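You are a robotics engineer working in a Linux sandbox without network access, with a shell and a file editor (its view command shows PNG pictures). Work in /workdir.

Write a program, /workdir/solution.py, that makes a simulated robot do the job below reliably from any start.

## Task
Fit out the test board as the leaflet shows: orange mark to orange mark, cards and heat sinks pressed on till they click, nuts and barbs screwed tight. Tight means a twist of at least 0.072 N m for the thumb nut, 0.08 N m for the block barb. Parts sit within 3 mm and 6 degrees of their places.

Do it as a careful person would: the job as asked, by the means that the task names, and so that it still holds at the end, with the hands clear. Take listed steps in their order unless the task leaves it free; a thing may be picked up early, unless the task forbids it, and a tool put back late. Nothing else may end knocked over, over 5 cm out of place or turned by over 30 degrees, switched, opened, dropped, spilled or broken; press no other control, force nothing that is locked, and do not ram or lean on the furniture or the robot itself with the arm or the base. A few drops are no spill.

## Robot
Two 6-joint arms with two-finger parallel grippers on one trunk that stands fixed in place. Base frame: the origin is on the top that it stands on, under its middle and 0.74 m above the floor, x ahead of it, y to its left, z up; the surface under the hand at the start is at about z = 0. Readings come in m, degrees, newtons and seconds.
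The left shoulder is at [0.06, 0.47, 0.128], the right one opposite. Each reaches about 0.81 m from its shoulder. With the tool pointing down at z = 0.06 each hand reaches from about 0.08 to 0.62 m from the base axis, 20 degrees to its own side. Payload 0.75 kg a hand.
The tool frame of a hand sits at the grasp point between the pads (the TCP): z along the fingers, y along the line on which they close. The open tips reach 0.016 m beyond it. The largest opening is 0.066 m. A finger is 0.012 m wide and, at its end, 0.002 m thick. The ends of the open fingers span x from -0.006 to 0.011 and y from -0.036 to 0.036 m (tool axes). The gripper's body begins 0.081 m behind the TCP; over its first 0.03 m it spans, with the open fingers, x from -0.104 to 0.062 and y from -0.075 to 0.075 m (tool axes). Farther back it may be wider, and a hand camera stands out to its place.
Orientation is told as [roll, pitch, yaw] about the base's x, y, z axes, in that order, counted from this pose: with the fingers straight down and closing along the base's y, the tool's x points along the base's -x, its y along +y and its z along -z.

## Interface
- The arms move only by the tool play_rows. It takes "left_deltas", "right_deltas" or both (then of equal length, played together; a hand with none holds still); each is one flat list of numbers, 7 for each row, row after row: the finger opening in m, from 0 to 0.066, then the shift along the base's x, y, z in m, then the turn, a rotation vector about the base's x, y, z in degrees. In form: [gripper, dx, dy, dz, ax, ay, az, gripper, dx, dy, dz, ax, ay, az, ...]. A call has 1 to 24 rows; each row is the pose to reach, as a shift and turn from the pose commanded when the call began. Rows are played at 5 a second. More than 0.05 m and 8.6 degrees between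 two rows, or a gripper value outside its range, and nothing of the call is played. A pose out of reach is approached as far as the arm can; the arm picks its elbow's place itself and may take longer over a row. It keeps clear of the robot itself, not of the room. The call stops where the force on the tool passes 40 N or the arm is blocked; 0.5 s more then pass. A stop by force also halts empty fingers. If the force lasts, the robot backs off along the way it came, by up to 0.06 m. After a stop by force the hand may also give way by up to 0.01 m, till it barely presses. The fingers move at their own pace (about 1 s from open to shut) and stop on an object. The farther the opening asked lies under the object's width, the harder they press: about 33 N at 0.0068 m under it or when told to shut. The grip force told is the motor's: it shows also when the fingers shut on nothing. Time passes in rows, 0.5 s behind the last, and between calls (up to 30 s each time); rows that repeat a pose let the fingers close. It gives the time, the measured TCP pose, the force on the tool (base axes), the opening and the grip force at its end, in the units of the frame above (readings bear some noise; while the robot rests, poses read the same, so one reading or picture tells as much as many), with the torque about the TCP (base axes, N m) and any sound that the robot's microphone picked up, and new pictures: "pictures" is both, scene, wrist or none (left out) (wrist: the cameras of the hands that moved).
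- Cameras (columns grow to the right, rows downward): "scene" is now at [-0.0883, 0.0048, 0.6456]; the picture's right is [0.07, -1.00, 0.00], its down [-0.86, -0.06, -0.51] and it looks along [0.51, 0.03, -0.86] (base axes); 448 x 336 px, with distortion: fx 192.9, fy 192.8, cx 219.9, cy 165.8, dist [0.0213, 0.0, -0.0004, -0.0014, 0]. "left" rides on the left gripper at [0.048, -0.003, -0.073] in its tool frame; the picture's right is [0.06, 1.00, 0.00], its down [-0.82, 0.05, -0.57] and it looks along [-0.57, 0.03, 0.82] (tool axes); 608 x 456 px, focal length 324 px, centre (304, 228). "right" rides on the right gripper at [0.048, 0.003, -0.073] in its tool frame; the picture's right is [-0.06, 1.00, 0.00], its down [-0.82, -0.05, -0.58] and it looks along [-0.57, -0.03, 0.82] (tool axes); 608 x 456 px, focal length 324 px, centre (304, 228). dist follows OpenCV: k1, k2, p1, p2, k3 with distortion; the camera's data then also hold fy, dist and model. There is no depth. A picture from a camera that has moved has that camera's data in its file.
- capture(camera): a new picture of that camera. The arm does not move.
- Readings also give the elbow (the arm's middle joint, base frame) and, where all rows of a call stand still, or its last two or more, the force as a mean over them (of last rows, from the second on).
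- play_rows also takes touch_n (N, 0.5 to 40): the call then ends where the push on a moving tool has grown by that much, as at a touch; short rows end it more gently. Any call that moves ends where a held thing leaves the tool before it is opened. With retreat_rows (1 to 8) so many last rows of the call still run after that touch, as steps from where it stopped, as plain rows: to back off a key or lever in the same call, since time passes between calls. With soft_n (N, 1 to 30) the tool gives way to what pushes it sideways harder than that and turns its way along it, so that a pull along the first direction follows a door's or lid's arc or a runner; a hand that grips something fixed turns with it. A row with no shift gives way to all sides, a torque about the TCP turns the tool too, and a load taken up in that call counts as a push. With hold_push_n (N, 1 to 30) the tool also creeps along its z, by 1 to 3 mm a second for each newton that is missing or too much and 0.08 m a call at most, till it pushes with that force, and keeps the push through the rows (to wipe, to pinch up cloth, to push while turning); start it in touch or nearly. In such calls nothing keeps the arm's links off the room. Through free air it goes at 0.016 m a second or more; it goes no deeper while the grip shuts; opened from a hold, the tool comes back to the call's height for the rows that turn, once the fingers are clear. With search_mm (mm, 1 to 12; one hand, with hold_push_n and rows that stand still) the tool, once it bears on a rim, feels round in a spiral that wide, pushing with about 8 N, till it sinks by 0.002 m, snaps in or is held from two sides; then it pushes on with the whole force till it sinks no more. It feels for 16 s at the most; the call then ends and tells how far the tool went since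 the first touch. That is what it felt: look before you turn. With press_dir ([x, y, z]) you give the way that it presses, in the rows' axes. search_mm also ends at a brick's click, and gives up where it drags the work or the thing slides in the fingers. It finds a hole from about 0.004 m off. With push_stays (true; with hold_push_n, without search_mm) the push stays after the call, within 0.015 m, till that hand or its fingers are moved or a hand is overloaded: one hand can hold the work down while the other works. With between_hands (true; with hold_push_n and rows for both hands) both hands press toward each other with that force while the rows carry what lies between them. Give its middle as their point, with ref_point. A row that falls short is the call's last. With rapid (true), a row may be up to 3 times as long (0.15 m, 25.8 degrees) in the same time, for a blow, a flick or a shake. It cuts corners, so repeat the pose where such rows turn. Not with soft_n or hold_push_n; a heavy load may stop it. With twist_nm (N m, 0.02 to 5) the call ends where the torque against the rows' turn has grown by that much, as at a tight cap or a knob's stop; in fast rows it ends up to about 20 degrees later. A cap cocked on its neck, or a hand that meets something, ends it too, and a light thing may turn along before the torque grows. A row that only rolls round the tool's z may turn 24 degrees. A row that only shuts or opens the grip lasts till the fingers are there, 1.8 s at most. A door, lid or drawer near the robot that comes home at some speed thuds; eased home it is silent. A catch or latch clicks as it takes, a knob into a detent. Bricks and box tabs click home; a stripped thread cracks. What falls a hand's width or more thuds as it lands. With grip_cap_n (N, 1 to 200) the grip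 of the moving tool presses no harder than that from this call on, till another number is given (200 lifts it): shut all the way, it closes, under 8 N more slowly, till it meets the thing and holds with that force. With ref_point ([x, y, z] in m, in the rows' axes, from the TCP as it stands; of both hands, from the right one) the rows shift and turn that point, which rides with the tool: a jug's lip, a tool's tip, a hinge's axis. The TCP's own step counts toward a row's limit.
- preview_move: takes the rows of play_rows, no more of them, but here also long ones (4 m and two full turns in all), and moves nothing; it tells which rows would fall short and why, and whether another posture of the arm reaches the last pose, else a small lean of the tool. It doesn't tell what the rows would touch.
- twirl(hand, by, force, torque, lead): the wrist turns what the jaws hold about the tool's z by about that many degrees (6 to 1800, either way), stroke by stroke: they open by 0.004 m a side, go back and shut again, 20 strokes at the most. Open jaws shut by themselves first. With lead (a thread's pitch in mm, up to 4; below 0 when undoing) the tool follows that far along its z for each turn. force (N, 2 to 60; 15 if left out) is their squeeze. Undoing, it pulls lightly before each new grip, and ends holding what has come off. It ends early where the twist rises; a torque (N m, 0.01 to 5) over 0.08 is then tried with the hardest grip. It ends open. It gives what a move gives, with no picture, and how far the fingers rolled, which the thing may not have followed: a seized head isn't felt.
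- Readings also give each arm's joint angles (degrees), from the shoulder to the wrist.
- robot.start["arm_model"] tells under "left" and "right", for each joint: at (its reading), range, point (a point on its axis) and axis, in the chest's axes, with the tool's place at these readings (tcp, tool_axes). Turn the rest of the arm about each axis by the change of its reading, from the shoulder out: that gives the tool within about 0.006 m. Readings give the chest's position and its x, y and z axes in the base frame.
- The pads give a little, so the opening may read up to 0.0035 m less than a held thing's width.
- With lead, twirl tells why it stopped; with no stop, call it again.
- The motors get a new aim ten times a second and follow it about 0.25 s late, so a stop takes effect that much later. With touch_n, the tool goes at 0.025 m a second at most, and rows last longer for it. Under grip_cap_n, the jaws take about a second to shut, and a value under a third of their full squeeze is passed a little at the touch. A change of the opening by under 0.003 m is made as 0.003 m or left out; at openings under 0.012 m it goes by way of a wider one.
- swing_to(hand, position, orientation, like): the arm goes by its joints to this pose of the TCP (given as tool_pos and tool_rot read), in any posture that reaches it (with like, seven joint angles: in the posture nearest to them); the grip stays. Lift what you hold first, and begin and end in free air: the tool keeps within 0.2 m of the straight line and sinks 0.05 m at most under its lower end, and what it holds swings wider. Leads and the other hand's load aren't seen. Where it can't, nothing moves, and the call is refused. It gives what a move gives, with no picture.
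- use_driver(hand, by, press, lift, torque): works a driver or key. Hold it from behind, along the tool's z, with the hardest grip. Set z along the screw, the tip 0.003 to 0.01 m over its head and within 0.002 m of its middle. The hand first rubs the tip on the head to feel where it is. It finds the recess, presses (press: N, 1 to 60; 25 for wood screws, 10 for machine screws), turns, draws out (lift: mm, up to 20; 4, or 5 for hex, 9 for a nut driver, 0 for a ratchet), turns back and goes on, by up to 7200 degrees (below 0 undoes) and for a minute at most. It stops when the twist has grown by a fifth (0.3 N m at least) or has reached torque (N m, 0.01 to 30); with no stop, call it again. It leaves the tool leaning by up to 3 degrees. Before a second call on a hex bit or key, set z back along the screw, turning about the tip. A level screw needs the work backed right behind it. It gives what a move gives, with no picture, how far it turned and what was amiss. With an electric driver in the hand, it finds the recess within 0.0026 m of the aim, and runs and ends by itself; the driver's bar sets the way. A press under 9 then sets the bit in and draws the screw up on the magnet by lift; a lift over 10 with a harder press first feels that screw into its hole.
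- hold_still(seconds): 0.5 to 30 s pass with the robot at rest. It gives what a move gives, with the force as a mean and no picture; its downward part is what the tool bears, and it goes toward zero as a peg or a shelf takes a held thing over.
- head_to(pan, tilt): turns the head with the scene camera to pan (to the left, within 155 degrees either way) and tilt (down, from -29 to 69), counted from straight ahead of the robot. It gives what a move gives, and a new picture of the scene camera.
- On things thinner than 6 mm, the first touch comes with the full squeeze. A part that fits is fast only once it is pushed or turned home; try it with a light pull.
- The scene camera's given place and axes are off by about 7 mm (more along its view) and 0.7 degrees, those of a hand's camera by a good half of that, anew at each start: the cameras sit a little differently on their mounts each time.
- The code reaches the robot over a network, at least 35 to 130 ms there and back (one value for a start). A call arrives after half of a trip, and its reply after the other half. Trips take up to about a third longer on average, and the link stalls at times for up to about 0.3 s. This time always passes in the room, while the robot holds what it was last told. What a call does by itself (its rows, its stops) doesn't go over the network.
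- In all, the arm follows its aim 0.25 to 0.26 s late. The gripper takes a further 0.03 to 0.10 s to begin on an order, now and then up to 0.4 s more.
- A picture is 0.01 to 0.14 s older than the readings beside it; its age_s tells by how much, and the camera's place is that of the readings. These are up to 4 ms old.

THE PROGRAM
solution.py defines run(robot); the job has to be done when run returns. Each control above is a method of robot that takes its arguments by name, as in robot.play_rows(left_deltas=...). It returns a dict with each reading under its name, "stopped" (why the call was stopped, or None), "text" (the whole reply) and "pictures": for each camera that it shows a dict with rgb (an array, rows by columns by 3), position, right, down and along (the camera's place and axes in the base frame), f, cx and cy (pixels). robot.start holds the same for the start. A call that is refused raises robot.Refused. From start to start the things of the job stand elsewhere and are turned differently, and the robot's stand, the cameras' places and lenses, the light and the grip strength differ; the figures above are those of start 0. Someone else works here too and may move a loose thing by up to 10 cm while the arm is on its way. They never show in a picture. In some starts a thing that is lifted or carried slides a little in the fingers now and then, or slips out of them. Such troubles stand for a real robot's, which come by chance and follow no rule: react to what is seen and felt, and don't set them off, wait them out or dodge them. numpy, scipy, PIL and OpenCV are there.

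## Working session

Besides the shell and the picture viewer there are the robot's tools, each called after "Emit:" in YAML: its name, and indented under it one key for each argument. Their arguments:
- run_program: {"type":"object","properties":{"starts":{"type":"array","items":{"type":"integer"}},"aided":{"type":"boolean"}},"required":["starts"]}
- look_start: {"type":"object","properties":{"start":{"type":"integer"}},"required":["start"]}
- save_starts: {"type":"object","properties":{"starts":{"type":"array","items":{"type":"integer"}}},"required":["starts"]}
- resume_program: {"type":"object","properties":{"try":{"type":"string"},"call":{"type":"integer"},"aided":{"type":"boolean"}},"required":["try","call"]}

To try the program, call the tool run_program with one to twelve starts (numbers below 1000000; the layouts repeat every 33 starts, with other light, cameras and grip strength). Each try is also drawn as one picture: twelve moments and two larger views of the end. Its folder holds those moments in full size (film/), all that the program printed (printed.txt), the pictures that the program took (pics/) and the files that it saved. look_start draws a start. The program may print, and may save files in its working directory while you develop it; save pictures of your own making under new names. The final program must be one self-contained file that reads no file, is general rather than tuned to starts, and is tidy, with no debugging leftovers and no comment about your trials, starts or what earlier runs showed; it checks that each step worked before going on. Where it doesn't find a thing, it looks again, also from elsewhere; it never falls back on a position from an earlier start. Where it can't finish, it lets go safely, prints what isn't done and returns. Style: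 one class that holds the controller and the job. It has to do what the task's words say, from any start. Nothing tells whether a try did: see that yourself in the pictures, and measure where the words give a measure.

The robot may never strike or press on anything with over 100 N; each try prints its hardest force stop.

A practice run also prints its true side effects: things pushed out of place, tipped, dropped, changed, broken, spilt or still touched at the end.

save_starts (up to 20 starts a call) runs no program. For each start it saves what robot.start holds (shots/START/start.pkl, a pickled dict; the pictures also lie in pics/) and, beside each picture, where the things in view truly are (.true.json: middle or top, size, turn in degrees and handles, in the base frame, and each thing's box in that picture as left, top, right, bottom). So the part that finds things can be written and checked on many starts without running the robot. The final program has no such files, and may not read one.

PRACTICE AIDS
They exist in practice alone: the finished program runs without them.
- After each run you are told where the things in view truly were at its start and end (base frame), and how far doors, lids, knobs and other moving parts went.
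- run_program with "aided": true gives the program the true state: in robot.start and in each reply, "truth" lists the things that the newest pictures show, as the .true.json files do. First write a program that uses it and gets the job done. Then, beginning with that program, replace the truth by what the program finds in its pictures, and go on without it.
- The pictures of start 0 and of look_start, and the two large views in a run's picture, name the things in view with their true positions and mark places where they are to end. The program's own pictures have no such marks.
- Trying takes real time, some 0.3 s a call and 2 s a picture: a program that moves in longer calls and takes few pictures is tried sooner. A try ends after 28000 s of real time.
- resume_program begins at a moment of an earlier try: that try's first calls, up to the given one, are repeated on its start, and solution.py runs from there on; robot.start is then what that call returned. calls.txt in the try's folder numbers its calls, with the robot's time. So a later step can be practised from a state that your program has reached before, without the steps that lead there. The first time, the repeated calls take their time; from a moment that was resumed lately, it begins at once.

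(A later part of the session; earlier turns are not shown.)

```bash
cd /workdir && cat src/80_handle.py src/85_fit.py
```

```text
    # -------------------------------------------------------------------------- taking and putting down

    def opening_at(self, arm, tool, width, part):
        """How far the fingers can open around a part, with the tool there."""
        wide = min(width + PLAY[1], 66)
        roomy = self.is_free(arm, joints_for(arm, tool)[None], 0, wide, part, alone=True)[0]
        return wide if roomy else min(width + PLAY[0], 66)

    def holds(self, arm):
        return arm.load is not None and -4 < arm.width - arm.load.kind.width[arm.grasp] < 2.5

    def holder(self, part):
        return next((arm for arm in self.arms if arm.load is part), None)

    def held_pose(self, arm):
        return self.tool(arm) @ arm.grip

    def shut(self, arm, squeeze):
        self.set_fingers(arm, 0, grip_cap_n=squeeze)
        self.play(arm, [arm.q], touches=True)

    def take(self, arm, part, grasp):
        """Takes a part from where it rests, or from the other hand."""
        kind, width, giver = part.kind, part.kind.width[grasp], self.other(arm)
        tool = part.pose @ kind.grasps[grasp]
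        opening = self.opening_at(arm, tool, width, part)
        self.set_fingers(arm, opening, grip_cap_n=200)
        self.travel(arm, joints_for(arm, backed(tool, STAND_OFF)), rest=2)
        view = self.look(arm)
        doubt = doubt_along(view.pose[:3, 3] - part.seen[:3, 3], 0.25, 1, 30 / kind.radius)
        seen, _, share = fit_edges(self.sights_of(part, [view]), part.seen, doubt, reaches=(6, 3, 2, 2))
        self.note('stand-off', part, gap(seen, part.seen), share)
        if share < 0.5 * part.share:
            raise Setback(f'the {kind.name} is not where it was')
        tool = frame((seen[:3, 3] - part.seen[:3, 3]) * (1, 1, giver.load is part)) @ tool
        self.slide(arm, backed(tool, 0.8 * STAND_OFF), backed(tool, 4), speed=12, rest=2)
        self.slide(arm, tool, speed=4, rest=2)
        self.note('arrived', part, gap(tool, self.tool(arm)))
        if length(gap(tool, self.tool(arm))[:3]) > 5:
            raise Setback(f'the fingers do not get around the {kind.name}')
        self.settle(arm, tool, frame(TIP * Z), np.r_[1.1, 1.1, min(kind.half[2] / 5, 1), [2 * DEG] * 3], 6)
        miss = gap(invert(self.tool(arm)) @ tool, UPRIGHT) * (1, 0, 1, 0, 1, 0)
        self.note('settled', part, gap(tool, self.tool(arm)))
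        self.shut(arm, kind.squeeze)
        arm.load, arm.grasp, arm.grip, arm.share = part, grasp, nudged(UPRIGHT, miss) @ invert(kind.grasps[grasp]), 0
        self.note('closed', part, arm.width - width, arm.squeeze)
        if not self.holds(arm):
            arm.load = None
            self.set_fingers(arm, opening)
            raise Setback(f'the fingers missed the {kind.name}')
        if giver.load is part:
            self.let_go(giver)
        else:
            self.slide(arm, raised(self.tool(arm), LIFT), speed=8, rest=2)
        self.check_grip(arm)

    def check_grip(self, arm):
        """Takes a picture, and finds in it where the part lies in the hand."""
        kind, view = arm.load.kind, self.look(arm)
        if not self.holds(arm):
            raise Setback(f'the {kind.name} has slipped out')
        view = Record(**{**vars(view), 'pose': mount_frame(arm)})
        sights = [(kind.model, view, hand_bodies(UPRIGHT, kind.width[arm.grasp])[:2])]
        doubt = doubt_along(view.pose[:3, 3] - arm.grip[:3, 3], 0.25, 0.7, (1, 2, 1))
        grip, _, share = fit_edges(sights, arm.grip, doubt, reaches=(6, 3, 2, 2))
        self.note('grip', arm.load, gap(grip, arm.grip), share, gap(grip, invert(kind.grasps[arm.grasp])))
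        if share < max(0.8 * arm.share, 0.35):
            starts = nudged(arm.grip, grid((-3, 0, 3), [0], (-3, 0, 3, 6), [0], np.radians([-8, 0, 8]), [0]))
            fits = [fit_edges(sights, start, doubt_of((3, 0.3, 2), (1, 8, 1)), reaches=(8, 4, 2, 2)) for start in starts]
            slid, _, better = max(fits, key=lambda fit: fit[2])
            self.note('slid?', arm.load, gap(slid, arm.grip), better)
            if better > 1.15 * share:
                grip, share = slid, better
        arm.grip, arm.share = grip, share

    def let_go(self, arm):
        """Opens the fingers and draws the hand back."""
        self.relax(arm)
        part, tool = arm.load, self.tool(arm)
        opening = self.opening_at(arm, tool, part.kind.width[arm.grasp], part)
        part.pose, arm.load = self.held_pose(arm), None
        self.set_fingers(arm, opening)
        self.relax(arm)
        self.slide(arm, backed(tool, STAND_OFF), speed=10, rest=2)

    def put_down(self, arm, pose):
        part = arm.load
        self.travel(arm, joints_for(arm, raised(pose, LIFT) @ invert(arm.grip)), rest=2)
        self.check_grip(arm)
        tool = pose @ invert(arm.grip)
        self.slide(arm, raised(tool, 15), raised(tool, 4), speed=12, rest=2)
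        self.slide(arm, raised(tool, -2.5), speed=3, rest=2, touches=True)
        self.note('put', part, gap(self.held_pose(arm), pose))
        self.let_go(arm)
        part.pose = pose

    def hand_over(self, arm, plan, costs):
        """Passes the part to the other hand at the best meeting place (costs: places x its grasps) that suits both."""
        part, taker, now = arm.load, self.other(arm), arm.q
        for place, grasp in np.transpose(np.unravel_index(np.argsort(costs, None)[:200], costs.shape)):
            if not np.isfinite(costs[place, grasp]):
                break
            given, taken = plan.air[place] @ invert(arm.grip), plan.air[place] @ part.kind.grasps[grasp]
            clear = True
            for arm.q in joints_for(arm, np.array([backed(given, STAND_OFF), given])):
                clear &= self.is_free(taker, joints_for(taker, np.array([taken, backed(taken, STAND_OFF)])), 0,
                                      part.kind.width[grasp] + PLAY[1], part).all()
            goal, arm.q = arm.q, now
            if clear:
                self.travel(arm, goal, rest=2)
                self.check_grip(arm)
                part.pose = part.seen = self.held_pose(arm)
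                part.share = 0.4
                return self.take(taker, part, grasp)
        raise Setback(f'the hands cannot pass the {part.kind.name}')

    def move_on(self, arm, plan):
        """Takes the held part to its seat if the grip allows that, else to the best stop on the way there."""
        part, kind, side = arm.load, arm.load.kind, int(arm is self.arms[1])
        width, seats = kind.width[arm.grasp], self.free_seats(kind)
        poses = kind.seats[seats, None] @ spins_of(kind)
        costs = self.reach_costs(arm, poses @ invert(arm.grip), width, part, kind.entry + 25)
        if kind.way == 'screw':
            costs += np.abs(joints_for(arm, poses @ invert(arm.grip))[..., 5] + 0.9 * STROKE)
        if kind.fits[arm.grasp] and np.isfinite(costs).any() and not plan.aside:
            seat, spin = np.unravel_index(np.argmin(costs), costs.shape)
            return self.fit(arm, seats[seat], poses[seat, spin])
        plan = plan if len(plan.table) else self.plan(part, True)
        on_table = self.reach_costs(arm, plan.table @ invert(arm.grip), width, part, LIFT) + np.minimum(plan.from_table, 20)
        if len(plan.air):
            in_air = self.reach_costs(arm, plan.air @ invert(arm.grip), width, part, 0)[:, None] + plan.from_air[1 - side]
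            in_air[:, ~self.hands_agree(kind, invert(arm.grip), width)] = np.inf
            if in_air.min() < on_table.min():
                return self.hand_over(arm, plan, in_air)
        if not np.isfinite(on_table).any():
            raise Setback(f'there is no place for the {kind.name}')
        return self.put_down(arm, plan.table[np.argmin(on_table)])

    def pick_up(self, part, aside):
        """Takes a resting part in the way that gets it fitted best. Gives the plan for that, or None if there is no way."""
        kind, place = part.kind, part.pose[:3, 3]
        cost, arm, grasp, plan = self.best_grasp(part, aside)
        near = joints_for(arm, part.pose @ kind.grasps[grasp]) if np.isfinite(cost) else None
        if not self.examine(part, self.nearest_arms(place) if near is None else [arm, self.other(arm)], near):
            self.note('not found', part)
            self.parts, self.missed_at = [other for other in self.parts if other is not part], place
            raise Setback(f'the {kind.name} is not where it was')
        if part.kind is not kind:
            raise Setback(f'that is a {part.kind.name}, not a {kind.name}')
        cost, arm, grasp, plan = self.best_grasp(part, aside)
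        self.note('examined', part, part.share, gap(part.seen, part.pose), cost, arm.name, grasp)
        if not np.isfinite(cost):
            return None
        self.take(arm, part, grasp)
        return plan

    # -------------------------------------------------------------------------- fitting

    def height_over(self, arm, pose):
        return gap(self.held_pose(arm), pose)[2]

    def insert(self, arm, pose):
        """Lowers the held part onto its studs or into its slot or socket, till it is lodged there.

        The last stretch before the first touch is the shoulder's alone, as one joint strays less than several."""
        kind = arm.load.kind
        leeway = np.r_[0.35, 0.35, 1.3, 1.2 * DEG, 1.2 * DEG, 0.45 / kind.radius if kind.folds else 10 * DEG]
        for attempt in range(8):
            self.slide(arm, raised(pose, kind.entry + 7) @ invert(arm.grip), speed=6, rest=2)
            self.check_grip(arm)
            guess = frame(np.r_[self.random.normal(0, 0.2 * min(attempt, 4), 2), kind.entry]) @ pose
            touch = joints_for(arm, nudged(guess @ invert(arm.grip), -arm.stray))
            dip = -np.eye(6)[1] / jacobian(touch)[2, 1]
            n = self.n
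            ok = self.settle(arm, nudged(true_tool(arm, touch - 3 * dip), arm.stray), arm.grip @ frame(kind.foot), leeway)
            self.note('aimed', arm.load, ok, self.n - n, gap(self.held_pose(arm), pose))
            travel = self.height_over(arm, pose) - kind.entry + 4.5
            self.play(arm, arm.q + np.outer([0.3, 0.6, 0.85, 1, 1], travel * dip), touches=True)
            height = self.height_over(arm, pose)
            self.note('dipped', arm.load, gap(self.held_pose(arm), pose), arm.force)
            if kind.lodged + 1.5 < height < kind.entry - 2:
                self.slide(arm, raised(self.tool(arm), kind.lodged - 3 - height), speed=3, rest=2, touches=True)
                self.note('lowered', arm.load, gap(self.held_pose(arm), pose), arm.force)
            if self.height_over(arm, pose) < kind.lodged + min(0.6 * kind.entry, 1.5 + 0.05 * kind.entry):
                return
            self.slide(arm, raised(self.tool(arm), kind.entry + 3 - self.height_over(arm, pose)), speed=4)
        raise Setback(f'the {kind.name} does not go in')

    def bearing(self, arm, force):
        """The joints' aims at which the tool bears down on what it touches with about that force."""
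        return arm.q - force * jacobian(arm.q)[2] / STIFFNESS

    def press(self, arm, limit):
        """Bears down harder and harder, till a click is heard or the force has reached the limit."""
        lowest = self.tool(arm)[2, 3] - 11
        for force in np.arange(8, 70, 4):
            if self.clicked or arm.force[2] > limit or self.halt or self.tool(arm)[2, 3] < lowest:
                break
            self.play(arm, [self.bearing(arm, force)] * 2, touches=True)
            self.note('press', None, force, arm.force, self.tool(arm)[2, 3] - lowest - 11, self.clicked)
        self.relax(arm)

    def press_on_top(self, arm, part):
        """Presses a lodged part home with the shut fingertips."""
        spot = carry(part.pose, np.array([np.r_[part.kind.foot[:2] / 2, part.kind.half[2]]]))[0]
        tool = frame(spot, self.tool(arm)[:3, :3]) @ frame((-PAD_MIDDLE, 0, -TIP))
        self.set_fingers(arm, 0)
        self.slide(arm, raised(tool, 15), raised(tool, 6), speed=10, rest=2)
        self.look(arm)
        self.settle(arm, raised(tool, 5), frame(TIP * Z), np.r_[0.7, 0.7, 2, [3 * DEG] * 3])
        self.slide(arm, raised(tool, -3), speed=3, rest=2, touches=True)
        self.press(arm, 34)
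        self.slide(arm, raised(self.tool(arm), STAND_OFF), speed=10, rest=2)

    def roll(self, arm, goal, pace, push=0, **options):
        """Turns the last joint to the goal at that pace (degrees a row). Tells whether it got there."""
        rows = np.tile(self.bearing(arm, push), (int(abs(goal - arm.q[5]) / (pace * DEG)) + 1, 1))
        rows[:, 5] = np.linspace(arm.q[5], goal, len(rows) + 1)[1:]
        return self.play(arm, rows, touches=push > 0, rapid=pace > 8, **options)

    def regrip(self, arm, pose, squeeze):
        """Opens the fingers, rolls the hand back and shuts it again on a round part that stands at the pose."""
        kind = arm.load.kind
        self.play(arm, [arm.q], kind.width[arm.grasp] + 8)
        self.roll(arm, -STROKE, 22)
        tool = facing(-Z, self.tool(arm)[:3, 1], (pose @ kind.grasps[arm.grasp])[:3, 3])
        self.note('regrip', arm.load, gap(self.tool(arm), tool))
        self.settle(arm, tool, frame(10 * Z), np.r_[1.3, 1.3, 1.6, 2 * DEG, 2 * DEG, 10 * DEG], 5)
        self.shut(arm, squeeze)
        if not self.holds(arm):
            raise Setback(f'the {kind.name} has come off')

    def screw(self, arm, pose):
        """Screws the lodged part down, lightly and stroke by stroke, then firmly and slowly. Tells whether it is tight."""
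        kind, height = arm.load.kind, arm.load.kind.lodged
        self.shut(arm, 12)
        while height > -3.5 * kind.pitch:
            start = arm.q[5]
            free = self.roll(arm, STROKE, 22, 3 * (height > kind.lodged - 1.5 * kind.pitch), twist_nm=0.06)
            height -= kind.pitch * max(arm.q[5] - start, 1) / (2 * np.pi)
            self.note('stroke', arm.load, free, (arm.q[5] - start) / DEG, height, arm.torque, arm.force, arm.width)
            if not free:
                self.regrip(arm, raised(pose, np.clip(height, 0, None)), 200)
                start = arm.q[5]
                tight = not self.roll(arm, arm.q[5] + 70 * DEG, 3, twist_nm=1.6 * kind.torque)
                self.note('tighten', arm.load, tight, (arm.q[5] - start) / DEG, arm.torque, arm.force, arm.width)
                if tight:
                    return True
            self.regrip(arm, raised(pose, max(height, 0)), 12)
        return False

    def sits(self, part, pose, arms):
        """Tells from new pictures whether the part sits at the pose."""
        kind, sights = part.kind, self.sights_of(part, self.look_closely(part, arms))
        fits = [fit_edges(sights, raised(pose, height), doubt_of((1, 1, 2), 3 if kind.folds else 1), reaches=(6, 3, 2, 2))
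                for height in np.arange(0, min(kind.entry, 7) + 1, 2)]
        seen, _, share = max(fits, key=lambda fit: fit[2])
        misses = carry(seen, kind.model.corners) - carry(pose, kind.model.corners)
        proud = misses[:, 2].max() if kind.folds else misses[:, 2].mean()
        part.pose = seen if share > 0.25 else part.pose
        self.note('verified', part, gap(seen, pose), share, 'proud', proud)
        return share > 0.25 and length(misses[:, :2].mean(0)) < 2.5 and proud < min(0.6 * kind.entry, 2.5)

    def fit(self, arm, seat, pose):
        """Fits the held part at that seat, and notes it as seated if the sound, the twist and the pictures agree."""
        part, kind = arm.load, arm.load.kind
        self.travel(arm, joints_for(arm, raised(pose, kind.entry + 25) @ invert(arm.grip)))
        self.clicked = False
        self.insert(arm, pose)
        if kind.way == 'press':
            self.press(arm, 22)
        tight = kind.way == 'screw' and self.screw(arm, pose)
        self.let_go(arm)
        part.pose = raised(pose, 0 if self.clicked or tight else kind.lodged)
        if kind.way == 'press' and not self.clicked:
            self.press_on_top(arm, part)
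        if not (self.sits(part, pose, [arm, self.other(arm)]) and (kind.way == 'lay' or tight or self.clicked)):
            raise Setback(f'the {kind.name} is not home')
        part.seat = seat

    # -------------------------------------------------------------------------- the order of work

    def start_up(self):
        """Finds the board, the arms' errors, the leaflet and the parts."""
        self.find_board()
        views = []
        for arm in self.nearest_arms(np.zeros(2)):
            self.furnish(75, 30)
            views += self.calibrate(arm)
        views = [self.place_view(view) for view in views]
        self.find_leaflet(views)
        self.take_stock(views, TABLE, True)

    def advance(self, part, aside=False):
        """Takes a part to its seat, or to a stop on the table. Tells whether there was a way to take it."""
        plan = self.plan(part, False, aside) if self.holder(part) else self.pick_up(part, aside)
        for _ in range(4 if plan else 0):
            if self.holder(part):
                self.move_on(self.holder(part), plan)
        return plan is not None

    def on_board(self, part):
        points = carry(part.pose, part.kind.outline)
        return touching(points * (1, 1, 0) + 10 * Z, -2, [(PCB, UPRIGHT)]).any()

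    def next_part(self, kind):
        """The part to deal with next: one in hand, one in trouble, one that lies on the board, or the handiest."""
        def rank(part):
            ease = self.choose_grasp(part, self.plan(part, False))[0] if part.kind is kind else 0
            return not self.holder(part), part.failures % 4 == 0, not self.on_board(part), ease

        return min((part for part in self.loose_parts()
                    if part.kind is kind or self.holder(part) or self.on_board(part) and part.failures < 3), key=rank)

    def make_room(self, part):
        """Sets the nearest loose neighbour of a part aside."""
        own = cKDTree(carry(part.pose, part.kind.outline))
        gaps = [(own.query(carry(other.pose, other.kind.outline))[0].min(), other)
                for other in self.loose_parts() if other is not part]
        for distance, other in sorted(gaps, key=lambda entry: entry[0]):
            if distance < 70 and self.advance(other, True):
                return
        raise Setback(f'no grasp gets the {part.kind.name} fitted')

    def recover(self):
        """After a setback: notes a part that has been lost, and gets the hands clear of what is around them."""
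        for arm in self.arms:
            self.relax(arm)
            if arm.load is not None and not self.holds(arm):
                part, pose, arm.load = arm.load, self.held_pose(arm), None
                part.pose = dropped(part.kind, pose[None], self.ground(part))[0]
            if not self.is_free(arm, arm.q[None], 2, alone=True)[0]:
                tool = self.tool(arm)
                goal = backed(tool, STAND_OFF) if arm.load is None else raised(tool, 30)
                self.follow(arm, self.straight_way(arm, tool, goal), 8, rest=2)

    def add(self, kind):
        """Fits one more part of that kind."""
        wanted = len(self.free_seats(kind)) - 1
        for _ in range(14):
            if self.missing(kind) and len(self.free_arms()) == 2:
                self.search(kind)
            part = self.next_part(kind)
            try:
                awkward = self.holder(part) is not None and part.failures % 2 == 0
                if not self.advance(part, part.kind is not kind or awkward):
                    self.make_room(part)
            except Setback as setback:
                print(f'Trying again: {setback}.')
                part.failures += 1
                self.recover()
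            if len(self.free_seats(kind)) == wanted:
                return
        raise Setback(f'the {kind.name} does not get fitted')

    def stand_down(self):
        """Puts down what the hands still hold, and takes them clear of the board."""
        for arm in self.arms:
            for _ in range(3):
                try:
                    if arm.load is not None:
                        self.advance(arm.load, True)
                except Setback:
                    self.recover()
        for arm in self.arms:
            self.park(arm)

    def run(self):
        try:
            self.start_up()
            for kind in KINDS:
                while self.free_seats(kind):
                    self.add(kind)
        except Setback as setback:
            left = ', '.join(f'{len(self.free_seats(kind))} x {kind.name}' for kind in KINDS if self.free_seats(kind))
            print(f'Stopped: {setback}. Not done: {left}.')
        if self.fixed is not None:
            self.stand_down()


def run(robot):
    Job(robot).run()
```

```bash
cd /workdir && cat dev/x_base.py dev/x_ins.py dev/build.py dev/lg.sh dev/tools.py; cat solution.py
```

```text
import sys,time,pickle,os,traceback,re; sys.path.insert(0,'/workdir/dev')
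from job import *
np.set_printoptions(precision=2,suppress=True,linewidth=190)
KIND={k.name:k for k in KINDS}
def plain(bodies):
    names={id(m):n for n,m in dict(F1=FINGERS[1],F0=FINGERS[-1],PALM=PALM,FORE=FORE,UPPER=UPPER).items()}; names.update({id(k.model):k.name for k in KINDS})
    return [(names[id(m)],T) for m,T in bodies]
def fmt(x):
    if isinstance(x,np.ndarray) and x.shape==(6,): return '[%.1f %.1f %.1f | %.1f %.1f %.1f]'%(*x[:3],*x[3:]/DEG)
    if isinstance(x,np.ndarray): return str(x.round(1))
    return '%.2f'%x if isinstance(x,(float,np.floating)) else str(x)
class Logged(Job):
    def __init__(s,robot):
        sys.stdout=open('out.txt','w',buffering=1); os.makedirs('w',exist_ok=True)
        s.n=0; s.tag=''; s.things={}; s.moves=[]; s.views=[]; s.t0=time.time(); s.reply=robot.start; super().__init__(robot); s.heed(robot.start)
        s.start_no=int(re.search(r'start(\d+)',os.getcwd()).group(1))
    def heed(s,r):
        s.truth=r.get('truth') or []
        for t in s.truth:
            c=np.array(t['centre'])*1000
            for k in list(s.things):
                if k[0]==t['name'] and length(c-k[1:])<5: del s.things[k]
            s.things[(t['name'],*c)]=t
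    def shift(s): return np.r_[np.round((s.base[:2,3]-(-303,-25))/50)*50+(-303,-25),0]
    def true_near(s,part,place=None):
        place=part.pose[:3,3] if place is None else place
        c=[(np.array(t['centre'])*1000+s.shift(),t) for t in s.truth if t['name']==part.kind.name]
        if not c: return ''
        p,t=min(c,key=lambda c:length(c[0]-place)); return 'true %s yaw %s tilt %s'%(p.round(),t.get('yaw'),t.get('tilt'))
    def note(s,what,part,*a):
        print('%4d'%s.n,what,*[fmt(x) for x in a], ('%s at %s up %s %s'%(part.kind.name,part.pose[:3,3].round(1),part.pose[2,:3].round(2),s.true_near(part))) if what in('examined','verified','doubtful','not found') else '', ' '.join('%.2f'%f.value for f in getattr(part,'fits',[])) if what in('examined','doubtful','not found') else '')
    def call(s,control,**a):
        r=super().call(control,**a); s.n+=1; s.heed(r); s.reply=r
        extra=[l for l in r['text'].split('\n') if l and not l.startswith(('t:','left_','right_','chest','head pan','left joints','right joints','truth','stops so far'))]
        if control not in('capture','head_to') and extra: print('    ',s.n,control,'|'.join(extra)[:420],'| stopped:' if r.get('stopped') else '',r.get('stopped') or '')
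        return r
    def play(s,arm,rows,opening=None,touches=False,**o):
        q0,l0=arm.q,arm.aim; ok=super().play(arm,rows,opening,touches,**o); s.moves.append((s.n,arm.name,q0,l0,np.array(rows),arm.q,arm.aim,np.r_[arm.force,arm.torque],ok,{**o,'touches':touches})); return ok
    def shoot(s,cam):
        v=super().shoot(cam); v.n=s.n; cv2.imwrite('w/%03d.png'%s.n,v.rgb[:,:,::-1]); return v
    def place_view(s,v):
        v=super().place_view(v); a=v.arm
        if not hasattr(v,'tag'): v.tag,v.truth=s.tag,s.truth
        pickle.dump(dict(n=v.n,tag=v.tag,arm=a.name,q=v.q,pose=v.pose,tool=v.tool,width=v.width,f=v.f,fix=v.fix,truth=v.truth,blockers=plain(v.blockers),cover=plain(v.cover),
            mount=mount_frame(a),load=a.load and (a.load.kind.name,a.grasp,a.grip),parts=[(p.kind.name,p.pose,p.seat) for p in s.parts]),open('w/%03d.pkl'%v.n,'wb'))
        return v
    def save(s,name='state.pkl'):
        ix=lambda p:None if p is None else [i for i,q in enumerate(s.parts) if q is p][0]
        pickle.dump(dict(n=s.n,arms=[{**vars(a),'load':ix(a.load)} for a in s.arms],base=s.base,moves=s.moves if name=='state.pkl' else [],things=s.things,leaflet=s.leaflet,blanks=[(k.name,p) for k,p in s.blanks],
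            parts=[{**{k:v for k,v in vars(p).items() if k not in('views','fits')},'kind':p.kind.name} for p in s.parts]),open(name,'wb'))
        print('saved',name,s.n,'calls',round(time.time()-s.t0),'s real',round(time.process_time(),1),'s cpu, t',s.now())
    def now(s): return s.reply.get('t') or s.reply.get('time') or (re.search(r't: ([\d.]+)',s.reply.get('text','')) or [0,None])[1]
    def mark(s): s.save('w/at%d.pk'%s.n)
    def restore(s,name):
        st=pickle.load(open(name,'rb')); s.parts=[Record(**{**p,'kind':KIND[p['kind']]}) for p in st['parts']]
        s.arms=[Record(**{**a,'load':None if a['load'] is None else s.parts[a['load']]}) for a in st['arms']]
        s.base,s.leaflet,s.n=st['base'],st['leaflet'],st['n']; s.blanks=[(KIND[k],p) for k,p in st['blanks']]; s.furnish(); s.read(s.robot.start)
    def quick(s):
        import glob
        for d in sorted(glob.glob('/workdir/runs/*_start%d'%s.start_no))[::-1]:
            f=sorted(glob.glob(d+'/w/at*.pk'),key=lambda f:int(f.split('at')[-1][:-3]))
            if f and int(d.split('/')[-1][:3])>=22 and int(f[0].split('at')[-1][:-3])>60:
                s.restore(f[0]); s.n=0; print('quick from',f[0])
                for a in s.arms: s.anchor(a); s.follow(a,s.arc_way(a.q,s.parking(a,0)),50); a.stray=np.zeros(6)
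                for p in s.parts:
                    if p.kind is SPRING and p.pose[2,2]<0: p.pose=p.pose@UPSIDE_DOWN
                return True
        return False
    def fit(s,arm,seat,pose): s.mark(); return super().fit(arm,seat,pose)
    def add(s,kind): print('=====',kind.name,'t',s.now()); s.mark(); return super().add(kind)
    def hand_over(s,arm,*a): print('     hand over from',arm.name); return super().hand_over(arm,*a)
    def search(s,kind): print('     search',kind.name,s.missed_at.round()); return super().search(kind)
    def take(s,arm,part,grasp):
        T=part.pose@part.kind.grasps[grasp]; print('     take',part.kind.name,arm.name,grasp,'lean %.0f'%np.degrees(np.arccos(np.clip(-T[2,2],-1,1))),'w',part.kind.width[grasp],'fits',part.kind.fits[grasp]); return super().take(arm,part,grasp)
    def job(s,todo=None,fresh=True):
        try:
            if fresh=='quick' and s.quick(): pass
            elif fresh: s.start_up(); print('missing',[(k.name,s.missing(k)) for k in KINDS if s.missing(k)],'t',s.reply.get('t'))
            for kind in ([KINDS[k] for k in todo] if todo else [k for k in KINDS for _ in s.free_seats(k)]):
                try: s.add(kind)
                except Setback as e:
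                    print('GAVE UP',e); s.stand_down()
                    if kind.name in('water block','mounting spring'): break
            s.stand_down(); print('LEFT',[(k.name,len(s.free_seats(k))) for k in KINDS if s.free_seats(k)])
        except Exception: print(traceback.format_exc())
        finally: s.save()
from x_base import *
class Ins(Logged):
    def missing(s,kind): return 0 if getattr(s,'nosearch',False) and s.parts and s.n>0 and s.started else super().missing(kind)
    started=False
    def add(s,kind): s.started=s.nosearch=True; return super().add(kind)
    def feel(s,arm,pose,deep):
        kind=arm.load.kind; foot=(invert(shoulder_frame(arm))@s.held_pose(arm)@frame(kind.foot))[:3,3]
        J=jacobian(arm.q+joint_errors(arm,arm.q),foot); t=np.linspace(0,1,49)[1:]
        spiral=(0.5+3*t)[:,None]*np.c_[np.cos(12*np.pi*t),np.sin(12*np.pi*t)]
        wrist=arm.q[3:5]+spiral@np.linalg.inv(J[:2,3:5]).T; shoulder=arm.q[1]-deep/J[2,1]
        for k,part in enumerate(np.split(wrist,4)):
            rows=np.tile(arm.q,(len(part),1)); rows[:,1]=shoulder; rows[:,3:5]=part
            s.play(arm,rows,touches=True); s.note('  spiral',None,k,gap(s.held_pose(arm),pose),arm.force)
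            if s.height_over(arm,pose)<kind.entry-2.4: return k+1
        return 0
    def insert(s,arm,pose):
        kind=arm.load.kind
        if kind.entry>4:
          for trial in range(s.trials):
            s.slide(arm,raised(pose,kind.entry+7)@invert(arm.grip),speed=6,rest=2)
            s.check_grip(arm)
            off=(0.6,1.2,1.8)[trial//2%3]; a=s.random.uniform(0,7); guess=frame((off*np.cos(a),off*np.sin(a),kind.entry))@pose
            touch=joints_for(arm,nudged(guess@invert(arm.grip),-arm.stray)); dip=-np.eye(6)[1]/jacobian(touch)[2,1]
            s.settle(arm,nudged(true_tool(arm,touch-3*dip),arm.stray),arm.grip@frame(kind.foot),np.r_[0.8,0.8,2,1.2*DEG,1.2*DEG,0.6/kind.radius if kind.folds else 10*DEG],3)
            travel=s.height_over(arm,pose)-kind.entry+5
            s.play(arm,arm.q+np.outer([0.3,0.6,0.85,1,1],travel*dip),touches=True)
            g=gap(s.held_pose(arm),pose); s.note('dipped',None,g,arm.force); t0=float(s.now()); how='direct'; k=0
            if g[2]>kind.entry-2.4:
                if trial%2==0: how='own'; k=s.feel(arm,pose,4)
                else:
                    how='search'; down=(invert(arm.shoulder)@UPRIGHT)[:3,:3]@-Z
                    s.play(arm,[arm.q]*2,touches=True,hold_push_n=8,search_mm=3,press_dir=[0,0,-1]); s.note('  searched',None,gap(s.held_pose(arm),pose),arm.force); s.anchor(arm)
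            print('RESULT',kind.name,how,k,'off %.1f'%length(g[:2]),'h %.1f'%(s.height_over(arm,pose)-kind.entry),'%.0f s'%(float(s.now())-t0))
            if s.clicked: return
            s.slide(arm,raised(s.tool(arm),kind.entry+3-s.height_over(arm,pose)),speed=4)
        return super().insert(arm,pose)
import glob,sys
src=''.join(open(f).read() for f in sorted(glob.glob('/workdir/src/[0-9]*.py')))
open('/workdir/dev/job.py','w').write(src)
print(len(src.split('\n')),'lines')
#!/bin/bash
# lg.sh run [extra exclusion regex]
grep -v -E "^saved|stops so far: [0-9]+, the hardest at [0-9]+ N  $|stray \[${2:+|$2}" /workdir/runs/$1/out.txt | sed -e 's/; the commanded pose.*//' -e "s/stray change.*//" -e "s/{'stopped.*//" -e 's/-0\.0\b/0/g' -e 's/\b0\.0\b/0/g' -e 's/  */ /g' | cut -c1-230
import sys,time,pickle,os,glob; sys.path.insert(0,'/workdir/dev')
from job import *
np.set_printoptions(precision=2,suppress=True,linewidth=190)
MODELS=dict(F1=FINGERS[1],F0=FINGERS[-1],PALM=PALM,FORE=FORE,UPPER=UPPER,**{k.name:k.model for k in KINDS}); KIND={k.name:k for k in KINDS}
def load(run,tag=None,ns=None,state='state.pkl'):
    d=glob.glob(f'/workdir/runs/{run}')[0]; st=pickle.load(open(d+'/'+state,'rb')); arms={a['name']:Record(**a) for a in st['arms']}; V=[]
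    for f in sorted(glob.glob(d+'/w/*.pkl'),key=lambda f:int(os.path.basename(f)[:-4])):
        if ns is not None and int(os.path.basename(f)[:-4]) not in ns: continue
        m=pickle.load(open(f,'rb'))
        if tag is not None and m['tag'] not in ([tag] if isinstance(tag,str) else tag): continue
        v=Record(**m); v.rgb=cv2.imread(f[:-3]+'png')[:,:,::-1].copy(); v.centre=np.array([303.5,227.5]); v.arm=arms[m['arm']]; v.run=run
        v.blockers=[(MODELS[n],T) for n,T in v.blockers]; v.cover=[(MODELS[n],T) for n,T in v.cover]
        V.append(v)
    st=Record(**st); st.arms=list(arms.values()); st.dir=d
    st.shift=np.r_[np.round((st.base[:2,3]-(-303,-25))/50)*50+(-303,-25),0]
    return V,st
def truth(st):
    return [(k[0],np.array(k[1:])+st.shift,t.get('yaw',t.get('turn')),t) for k,t in st.things.items()]
def dummy(st):
    j=Job.__new__(Job); j.random=np.random.default_rng(0); j.arms=st.arms; j.base=st.base; j.parts=[]; j.leaflet=st.leaflet; j.maps={}
    for a in j.arms: a.load=None
    j.furnish(); return j
def vis(model,T,v,others=()):
    E=model.edges; eye=(invert(T)@v.pose)[:3,3]; d=unit(eye-E[:,:3]); a,b=(d*E[:,6:9]).sum(1),(d*E[:,9:12]).sum(1)
    k=np.nonzero(np.where(E[:,12]>0,a*b<0,np.maximum(a,b)>0.1))[0]
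    return k[~hidden_by(model,eye,E[k,:3])]
def crop(v,items,centre,half,size=380,gamma=0.8,upright=True):
    """virtual camera aimed at centre, showing +-half mm, z up; items=[(model,T)]"""
    c=np.array(centre,float); d=c-v.pose[:3,3]; P=facing(d,-Z if abs(unit(d)[2])<0.97 else -X,v.pose[:3,3]); f=size/2/half*length(d)
    w=Record(pose=P,f=f,centre=np.array([size/2,size/2])); K=lambda u:np.array([[u.f,0,u.centre[0]],[0,u.f,u.centre[1]],[0,0,1]])
    im=cv2.warpPerspective(v.rgb,K(v)@v.pose[:3,:3].T@P[:3,:3]@np.linalg.inv(K(w)),(size,size),flags=cv2.INTER_CUBIC|cv2.WARP_INVERSE_MAP)
    im=(255*(im/255.)**gamma).astype(np.uint8)
    for m,T,*col in items:
        k=vis(m,T,v)
        for p in project(w,carry(T,m.edges[k,:3]))[0]:
            if np.abs(p).max()<1e4: cv2.circle(im,(int(p[0]*4),int(p[1]*4)),4,col[0] if col else (255,0,255),-1,cv2.LINE_AA,2)
    cv2.putText(im,str(getattr(v,'n','')),(2,12),0,0.4,(255,255,0),1); return im
def ortho(v,T,xr,yr,z,res=0.15,gamma=0.8,tick=10):
    """plane z of frame T; image x = T.x to the right, image y = T.y up"""
    w=Record(pose=invert(T)@v.pose,f=v.f,centre=v.centre); sh=(int((xr[1]-xr[0])/res),int((yr[1]-yr[0])/res))
    im=from_above(w,v.rgb,(xr[0],yr[0]),sh,res,z); im=np.ascontiguousarray((255*(im/255.)**gamma).astype(np.uint8).transpose(1,0,2)[::-1])
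    return ticks(im,xr,yr,res,tick)
def ticks(im,xr,yr,res,tick):
    for x in np.arange(np.ceil(xr[0]/tick)*tick,xr[1],tick):
        for y in np.arange(np.ceil(yr[0]/tick)*tick,yr[1],tick):
            p=(int((x-xr[0])/res),int(im.shape[0]-1-(y-yr[0])/res)); cv2.drawMarker(im,p,(255,0,255) if x==0 or y==0 else (0,255,255),cv2.MARKER_CROSS,5,1)
            if y-tick<yr[0]: cv2.putText(im,'%d'%x,(p[0]-8,im.shape[0]-3),0,0.33,(255,0,0),1)
            if x-tick<xr[0]: cv2.putText(im,'%d'%y,(0,p[1]+3),0,0.33,(255,0,0),1)
    return im
def sheet(ims,cols,out='a'):
    H=max(i.shape[0] for i in ims);W=max(i.shape[1] for i in ims); ims=[np.pad(i,((0,H-i.shape[0]),(0,W-i.shape[1]),(0,0))) for i in ims]
    while len(ims)%cols: ims.append(np.zeros_like(ims[0]))
    cv2.imwrite(f'/workdir/v/{out}.png',np.vstack([np.hstack(ims[k:k+cols]) for k in range(0,len(ims),cols)])[:,:,::-1])
def flow(ims,width,out='a'):
    rows=[[]]
    for i in ims:
        if rows[-1] and sum(j.shape[1] for j in rows[-1])+i.shape[1]>width: rows.append([])
        rows[-1].append(i)
    R=[]
    for r in rows:
        H=max(i.shape[0] for i in r); a=np.hstack([np.pad(i,((0,H-i.shape[0]),(0,0),(0,0))) for i in r]); R.append(np.pad(a,((0,0),(0,max(0,width-a.shape[1])),(0,0))))
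    cv2.imwrite(f'/workdir/v/{out}.png',np.vstack(R)[:,:,::-1])
def thing(st,name,near=None):
    c=[(carry(st.base,np.array([k[1:]]))[0],t) for k,t in st.things.items() if k[0]==name]
    return min(c,key=lambda c:length(c[0]-near)) if near is not None else c[0]
def aim(V):
    """point where the views' aim rays meet"""
    A=np.zeros((3,3));b=np.zeros(3)
    for v in V: r=v.pose[:3,:3]@unit((0,110-228,324)); M=np.eye(3)-np.outer(r,r); A+=M; b+=M@v.pose[:3,3]
    return np.linalg.solve(A,b)
def share(model,T,V,blockers=(),w=0.6):
    a=b=0
    for v in V:
        P,px,n,s=edges_in_view(model,T,v,blockers(v) if callable(blockers) else blockers)
        if len(P):
            o,st=edge_profiles(v,px,n,3); a+=s@(st*np.exp(-0.5*(o/w)**2)).max(1); b+=s.sum()
    return a/max(b,1)
def fingermask(v):
    return []
def dims(make,P,sets,free=None,rounds=3,span=1.2,doubt=None,step=1.5,blockers=()):
    """sets=[[T,views]]; coordinate search on the edge share"""
    P=dict(P)
    for r in range(rounds):
        m=build(make(Record(**P)),step)
        if doubt is not None:
            for s in sets: s[0]=fit_edges([(m,v,blockers(v) if callable(blockers) else blockers) for v in s[1]],s[0],doubt,reaches=(6,3,2) if r==0 else (2,2))[0]
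        for k in (free or P):
            xs=P[k]+np.linspace(-1,1,7)*span*0.55**r
            sc=[np.mean([share(m,s[0],s[1],blockers,0.9 if r==0 else 0.6) for s in sets]) for m in (build(make(Record(**{**P,k:x})),step) for x in xs)]
            i=int(np.argmax(sc)); x=xs[i]
            if 0<i<6: x+=(xs[1]-xs[0])*(sc[i+1]-sc[i-1])/(4*sc[i]-2*sc[i+1]-2*sc[i-1]+1e-12)
            P[k]=round(float(x),2)
    m=build(make(Record(**P)),step); print(P,'share',[round(share(m,s[0],s[1],blockers),2) for s in sets]); return P,m
import sys; sys.path.insert(0,'/workdir/dev')
from x_ins import *
def run(robot):
    j=Ins(robot); j.trials=8
    j.job({0:[1,2,3],7:[4,5,6],4:[3,9,1],12:[8,8,2],1:[4,5,6]}[j.start_no],'quick')
```

```bash
cd /workdir && grep -h "out of reach" runs/02[2-4]*/out.txt | cut -c1-420 | head -30; cat dev/pm.py | head -40; grep -h -i "preview" -r runs/00*/printed.txt | head -5 | cut -c1-600
```

```text
     140 play_rows left hand out of reach, approached as far as the arm can: row 9 (row 9: the arm would meet the robot's body; short by 0.004 m and 1.0 degrees)  
     142 play_rows left hand out of reach, approached as far as the arm can: row 6 (row 6: the arm would meet the robot's body; short by 0.002 m and 4.0 degrees)  
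     93 play_rows right hand out of reach, approached as far as the arm can: row 4 (row 4: the arm would meet the robot's body; short by 0.003 m and 1.0 degrees)  
     20 play_rows left hand out of reach, approached as far as the arm can: row 2 (row 2: the arm would meet the robot's body; short by 0.011 m and 0.0 degrees)  
     22 play_rows left hand out of reach, approached as far as the arm can: row 1 (row 1: the arm would meet the robot's body; short by 0.005 m and 0.0 degrees)  
     66 play_rows left hand out of reach, approached as far as the arm can: row 2 (row 2: the arm would meet the robot's body; short by 0.008 m and 0.0 degrees)  
     68 play_rows left hand out of reach, approached as far as the arm can: row 1 (row 1: the arm would meet the robot's body; short by 0.007 m and 1.0 degrees)  
     80 play_rows left hand out of reach, approached as far as the arm can: row 2 (row 2: the arm would meet the robot's body; short by 0.007 m and 0.0 degrees)  
     82 play_rows left hand out of reach, approached as far as the arm can: row 1 (row 1: the arm would meet the robot's body; short by 0.005 m and 0.0 degrees)  
     148 play_rows left hand out of reach, approached as far as the arm can: row 2 (row 2: the arm would meet the robot's body; short by 0.004 m and 0.0 degrees)  
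     150 play_rows left hand out of reach, approached as far as the arm can: row 1 (row 1: the arm would meet the robot's body; short by 0.004 m and 0.0 degrees)  
from tools import *
def ring(d,z,at,hole,colour):
    return [drum(d,z,at,colour),mark(circle(hole,z[1],at),Z),mark(circle(hole,z[0],at),-Z)]
def sink(w,l,h,n,ear,colour,base=2.5,fin=1.3,ed=11,et=2.5,hole=4.5):
    xs=np.linspace(-1,1,n)*(w-fin)/2
    return [box(w,l,(0,base),colour)]+[box((x-fin/2,x+fin/2),l,(base-0.5,h),colour) for x in xs]+ring(ed,(0,et),(0,ear),hole,colour)+ring(ed,(0,et),(0,-ear),hole,colour)
def rounded(x,y,r,z):
    return np.vstack([circle(2*r,zz,(sx*(x/2-r),sy*(y/2-r))) for sx in(-1,1) for sy in(-1,1) for zz in z])
M={}
M['narrow heat sink']=(lambda P:sink(P.w,P.l,P.h,4,P.ear,'blue',P.base,P.fin,P.ed,P.et,P.hole),dict(w=14,l=48,h=20,ear=29,base=3,fin=1.3,ed=11,et=2.5,hole=4.8))
M['long heat sink']=(lambda P:sink(P.w,P.l,P.h,6,P.ear,'grey',P.base,P.fin,P.ed,P.et,P.hole),dict(w=22,l=70,h=13,ear=40,base=3,fin=1.3,ed=11,et=2.5,hole=4.8))
M['square heat sink']=(lambda P:sink(P.w,P.l,P.h,9,P.ear,'gold',P.base,P.fin,P.ed,P.et,P.hole),dict(w=32,l=32,h=15,ear=21,base=3,fin=1.3,ed=11,et=2.5,hole=4.8))
M['thumb nut']=(lambda P:ring(P.d,(P.z,P.h),(0,0),P.hole,'grey')[:2]+ring(P.d2,(0,P.z),(0,0),P.hole,'grey')[::2],dict(d=18,z=5,h=16,hole=5,d2=11))
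M['mounting spring']=(lambda P:ring(P.d,(P.h-P.t,P.h),(0,0),P.hole,'grey')[:2]+ring(P.d,(0,P.t),(0,0),P.hole,'grey')[::2]+[drum(P.d2,(0.5,17.5),colour='grey')],dict(d=12,t=1.2,h=18,hole=5,d2=10.5))
M['block barb']=(lambda P:[drum(P.d1,(0,P.z1+1),colour='gold'),drum(P.d,(P.z1,P.z2),colour='gold'),solid(np.vstack([circle(P.d3,P.z2-1),circle(P.d3,P.z3),circle(P.d4,P.h)]),'gold'),mark(circle(P.hole,P.h),Z),mark(circle(P.hole2,0),-Z)],dict(d1=13,z1=4.5,d=20,z2=16,d3=12.5,z3=24,d4=10.5,h=29.5,hole=8,hole2=8))
def block(P):
    out=[solid(rounded(P.w,P.l,P.r,(P.z1,P.z2)),'grey'),box(P.cw,P.cl,(0,P.z1+.1),'orange'),patch(P.sl,P.sw,P.z2,colour='blue')]
    for s in(-1,1): out+=[drum(P.pd,(P.z2-1,P.pz),(0,s*P.py)),mark(circle(P.ph,P.pz,(0,s*P.py)),Z)]
    for a,b in grid((-1,1),(-1,1)):
        out+=ring(P.rd,(P.a0,P.a1),(a*P.hx,b*P.hy),P.hole,'grey')+placed(about(Z,np.arctan2(b*P.hy,a*P.hx)),[box((20,54),P.aw,(P.a0,P.a1),'grey')])
    return out
M['water block']=(block,dict(w=52,l=70,r=4,z1=10,z2=24,cw=50,cl=68,sl=41,sw=8,pd=21,pz=28,py=22,ph=12,rd=14,a0=6,a1=9,hx=44,hy=40,hole=5,aw=10))
M['processor']=(lambda P:[box(P.l,P.w,(0,P.t),'green'),box(P.l2,P.w2,(P.t-.5,P.h),'grey'),mark([(-P.tx,P.ty,P.h),(-P.tx+P.tl,P.ty,P.h),(-P.tx,P.ty-P.tl,P.h)],Z,'orange')],dict(l=45,w=37.5,t=1.5,l2=38,w2=32,h=4,tx=18,ty=15,tl=12.5))
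M['graphics card']=(lambda P:[box((-.8,.8),P.l,(P.z0,P.h),'dark'),box((-.8,.8),(P.t0,P.t1),(0,P.z0+.5),'gold'),box((-P.t,-.7),(P.s0,P.s1),(P.sz0,P.sz1),'red')]+placed(frame((-P.t,0,0),np.array([Y,-Z,-X]).T),[mark(circle(P.fd,0,(y,-P.fz)),Z,'dark') for y in(P.f0,P.f1)]),dict(l=150,z0=15,h=64,t0=-42,t1=43,t=16,s0=-74,s1=74,sz0=16,sz1=63,fd=40,fz=40,f0=-35,f1=35))
def allposes(c,model,tilts,n=36,r=6):
    mid=(model.corners.min(0)+model.corners.max(0))/2
    R=np.concatenate([about(Z,np.arange(n)*2*np.pi/n)@t for t in tilts]); sh=grid(np.arange(-r,r+1,3),np.arange(-r,r+1,3),[0])
    return (frame(c+sh)[:,None]@R@frame(-mid)).reshape(-1,4,4)
def find(model,V,c,tilts,n=36):
    mid=(model.corners.min(0)+model.corners.max(0))/2
    for v in V: v.covers=[]
    sc=lambda P,f:(lambda e,c:e+0.5*c)(*likeness(model,P@frame(-mid),V,f))
    P,s=climb(sc,allposes(c,model,tilts,n)@frame(mid),np.r_[3,3,2,.1,.1,.1],np.random.default_rng(0),rounds=8)
    T,cov,sh=fit_edges([(model,v,()) for v in V],P[0]@frame(-mid),doubt_of(3,5)); print('  found',s,sh); return T
if __name__=='__main__':
    name=sys.argv[1]; make,P=M[name]; m=build(make(Record(**P)),1.5); sets=[]
    for run in ('011_start33','011_start4'):
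        V,st=load(run,name)
        for k in range(0,len(V),6):
            W=V[k:k+6]; t=time.time(); T=find(m,W,aim(W),[np.eye(4),about(Y,np.pi/2),about(Y,-np.pi/2)]); print(run,time.time()-t,T[:3,3],T[:3,2]); sets.append([T,W])
```

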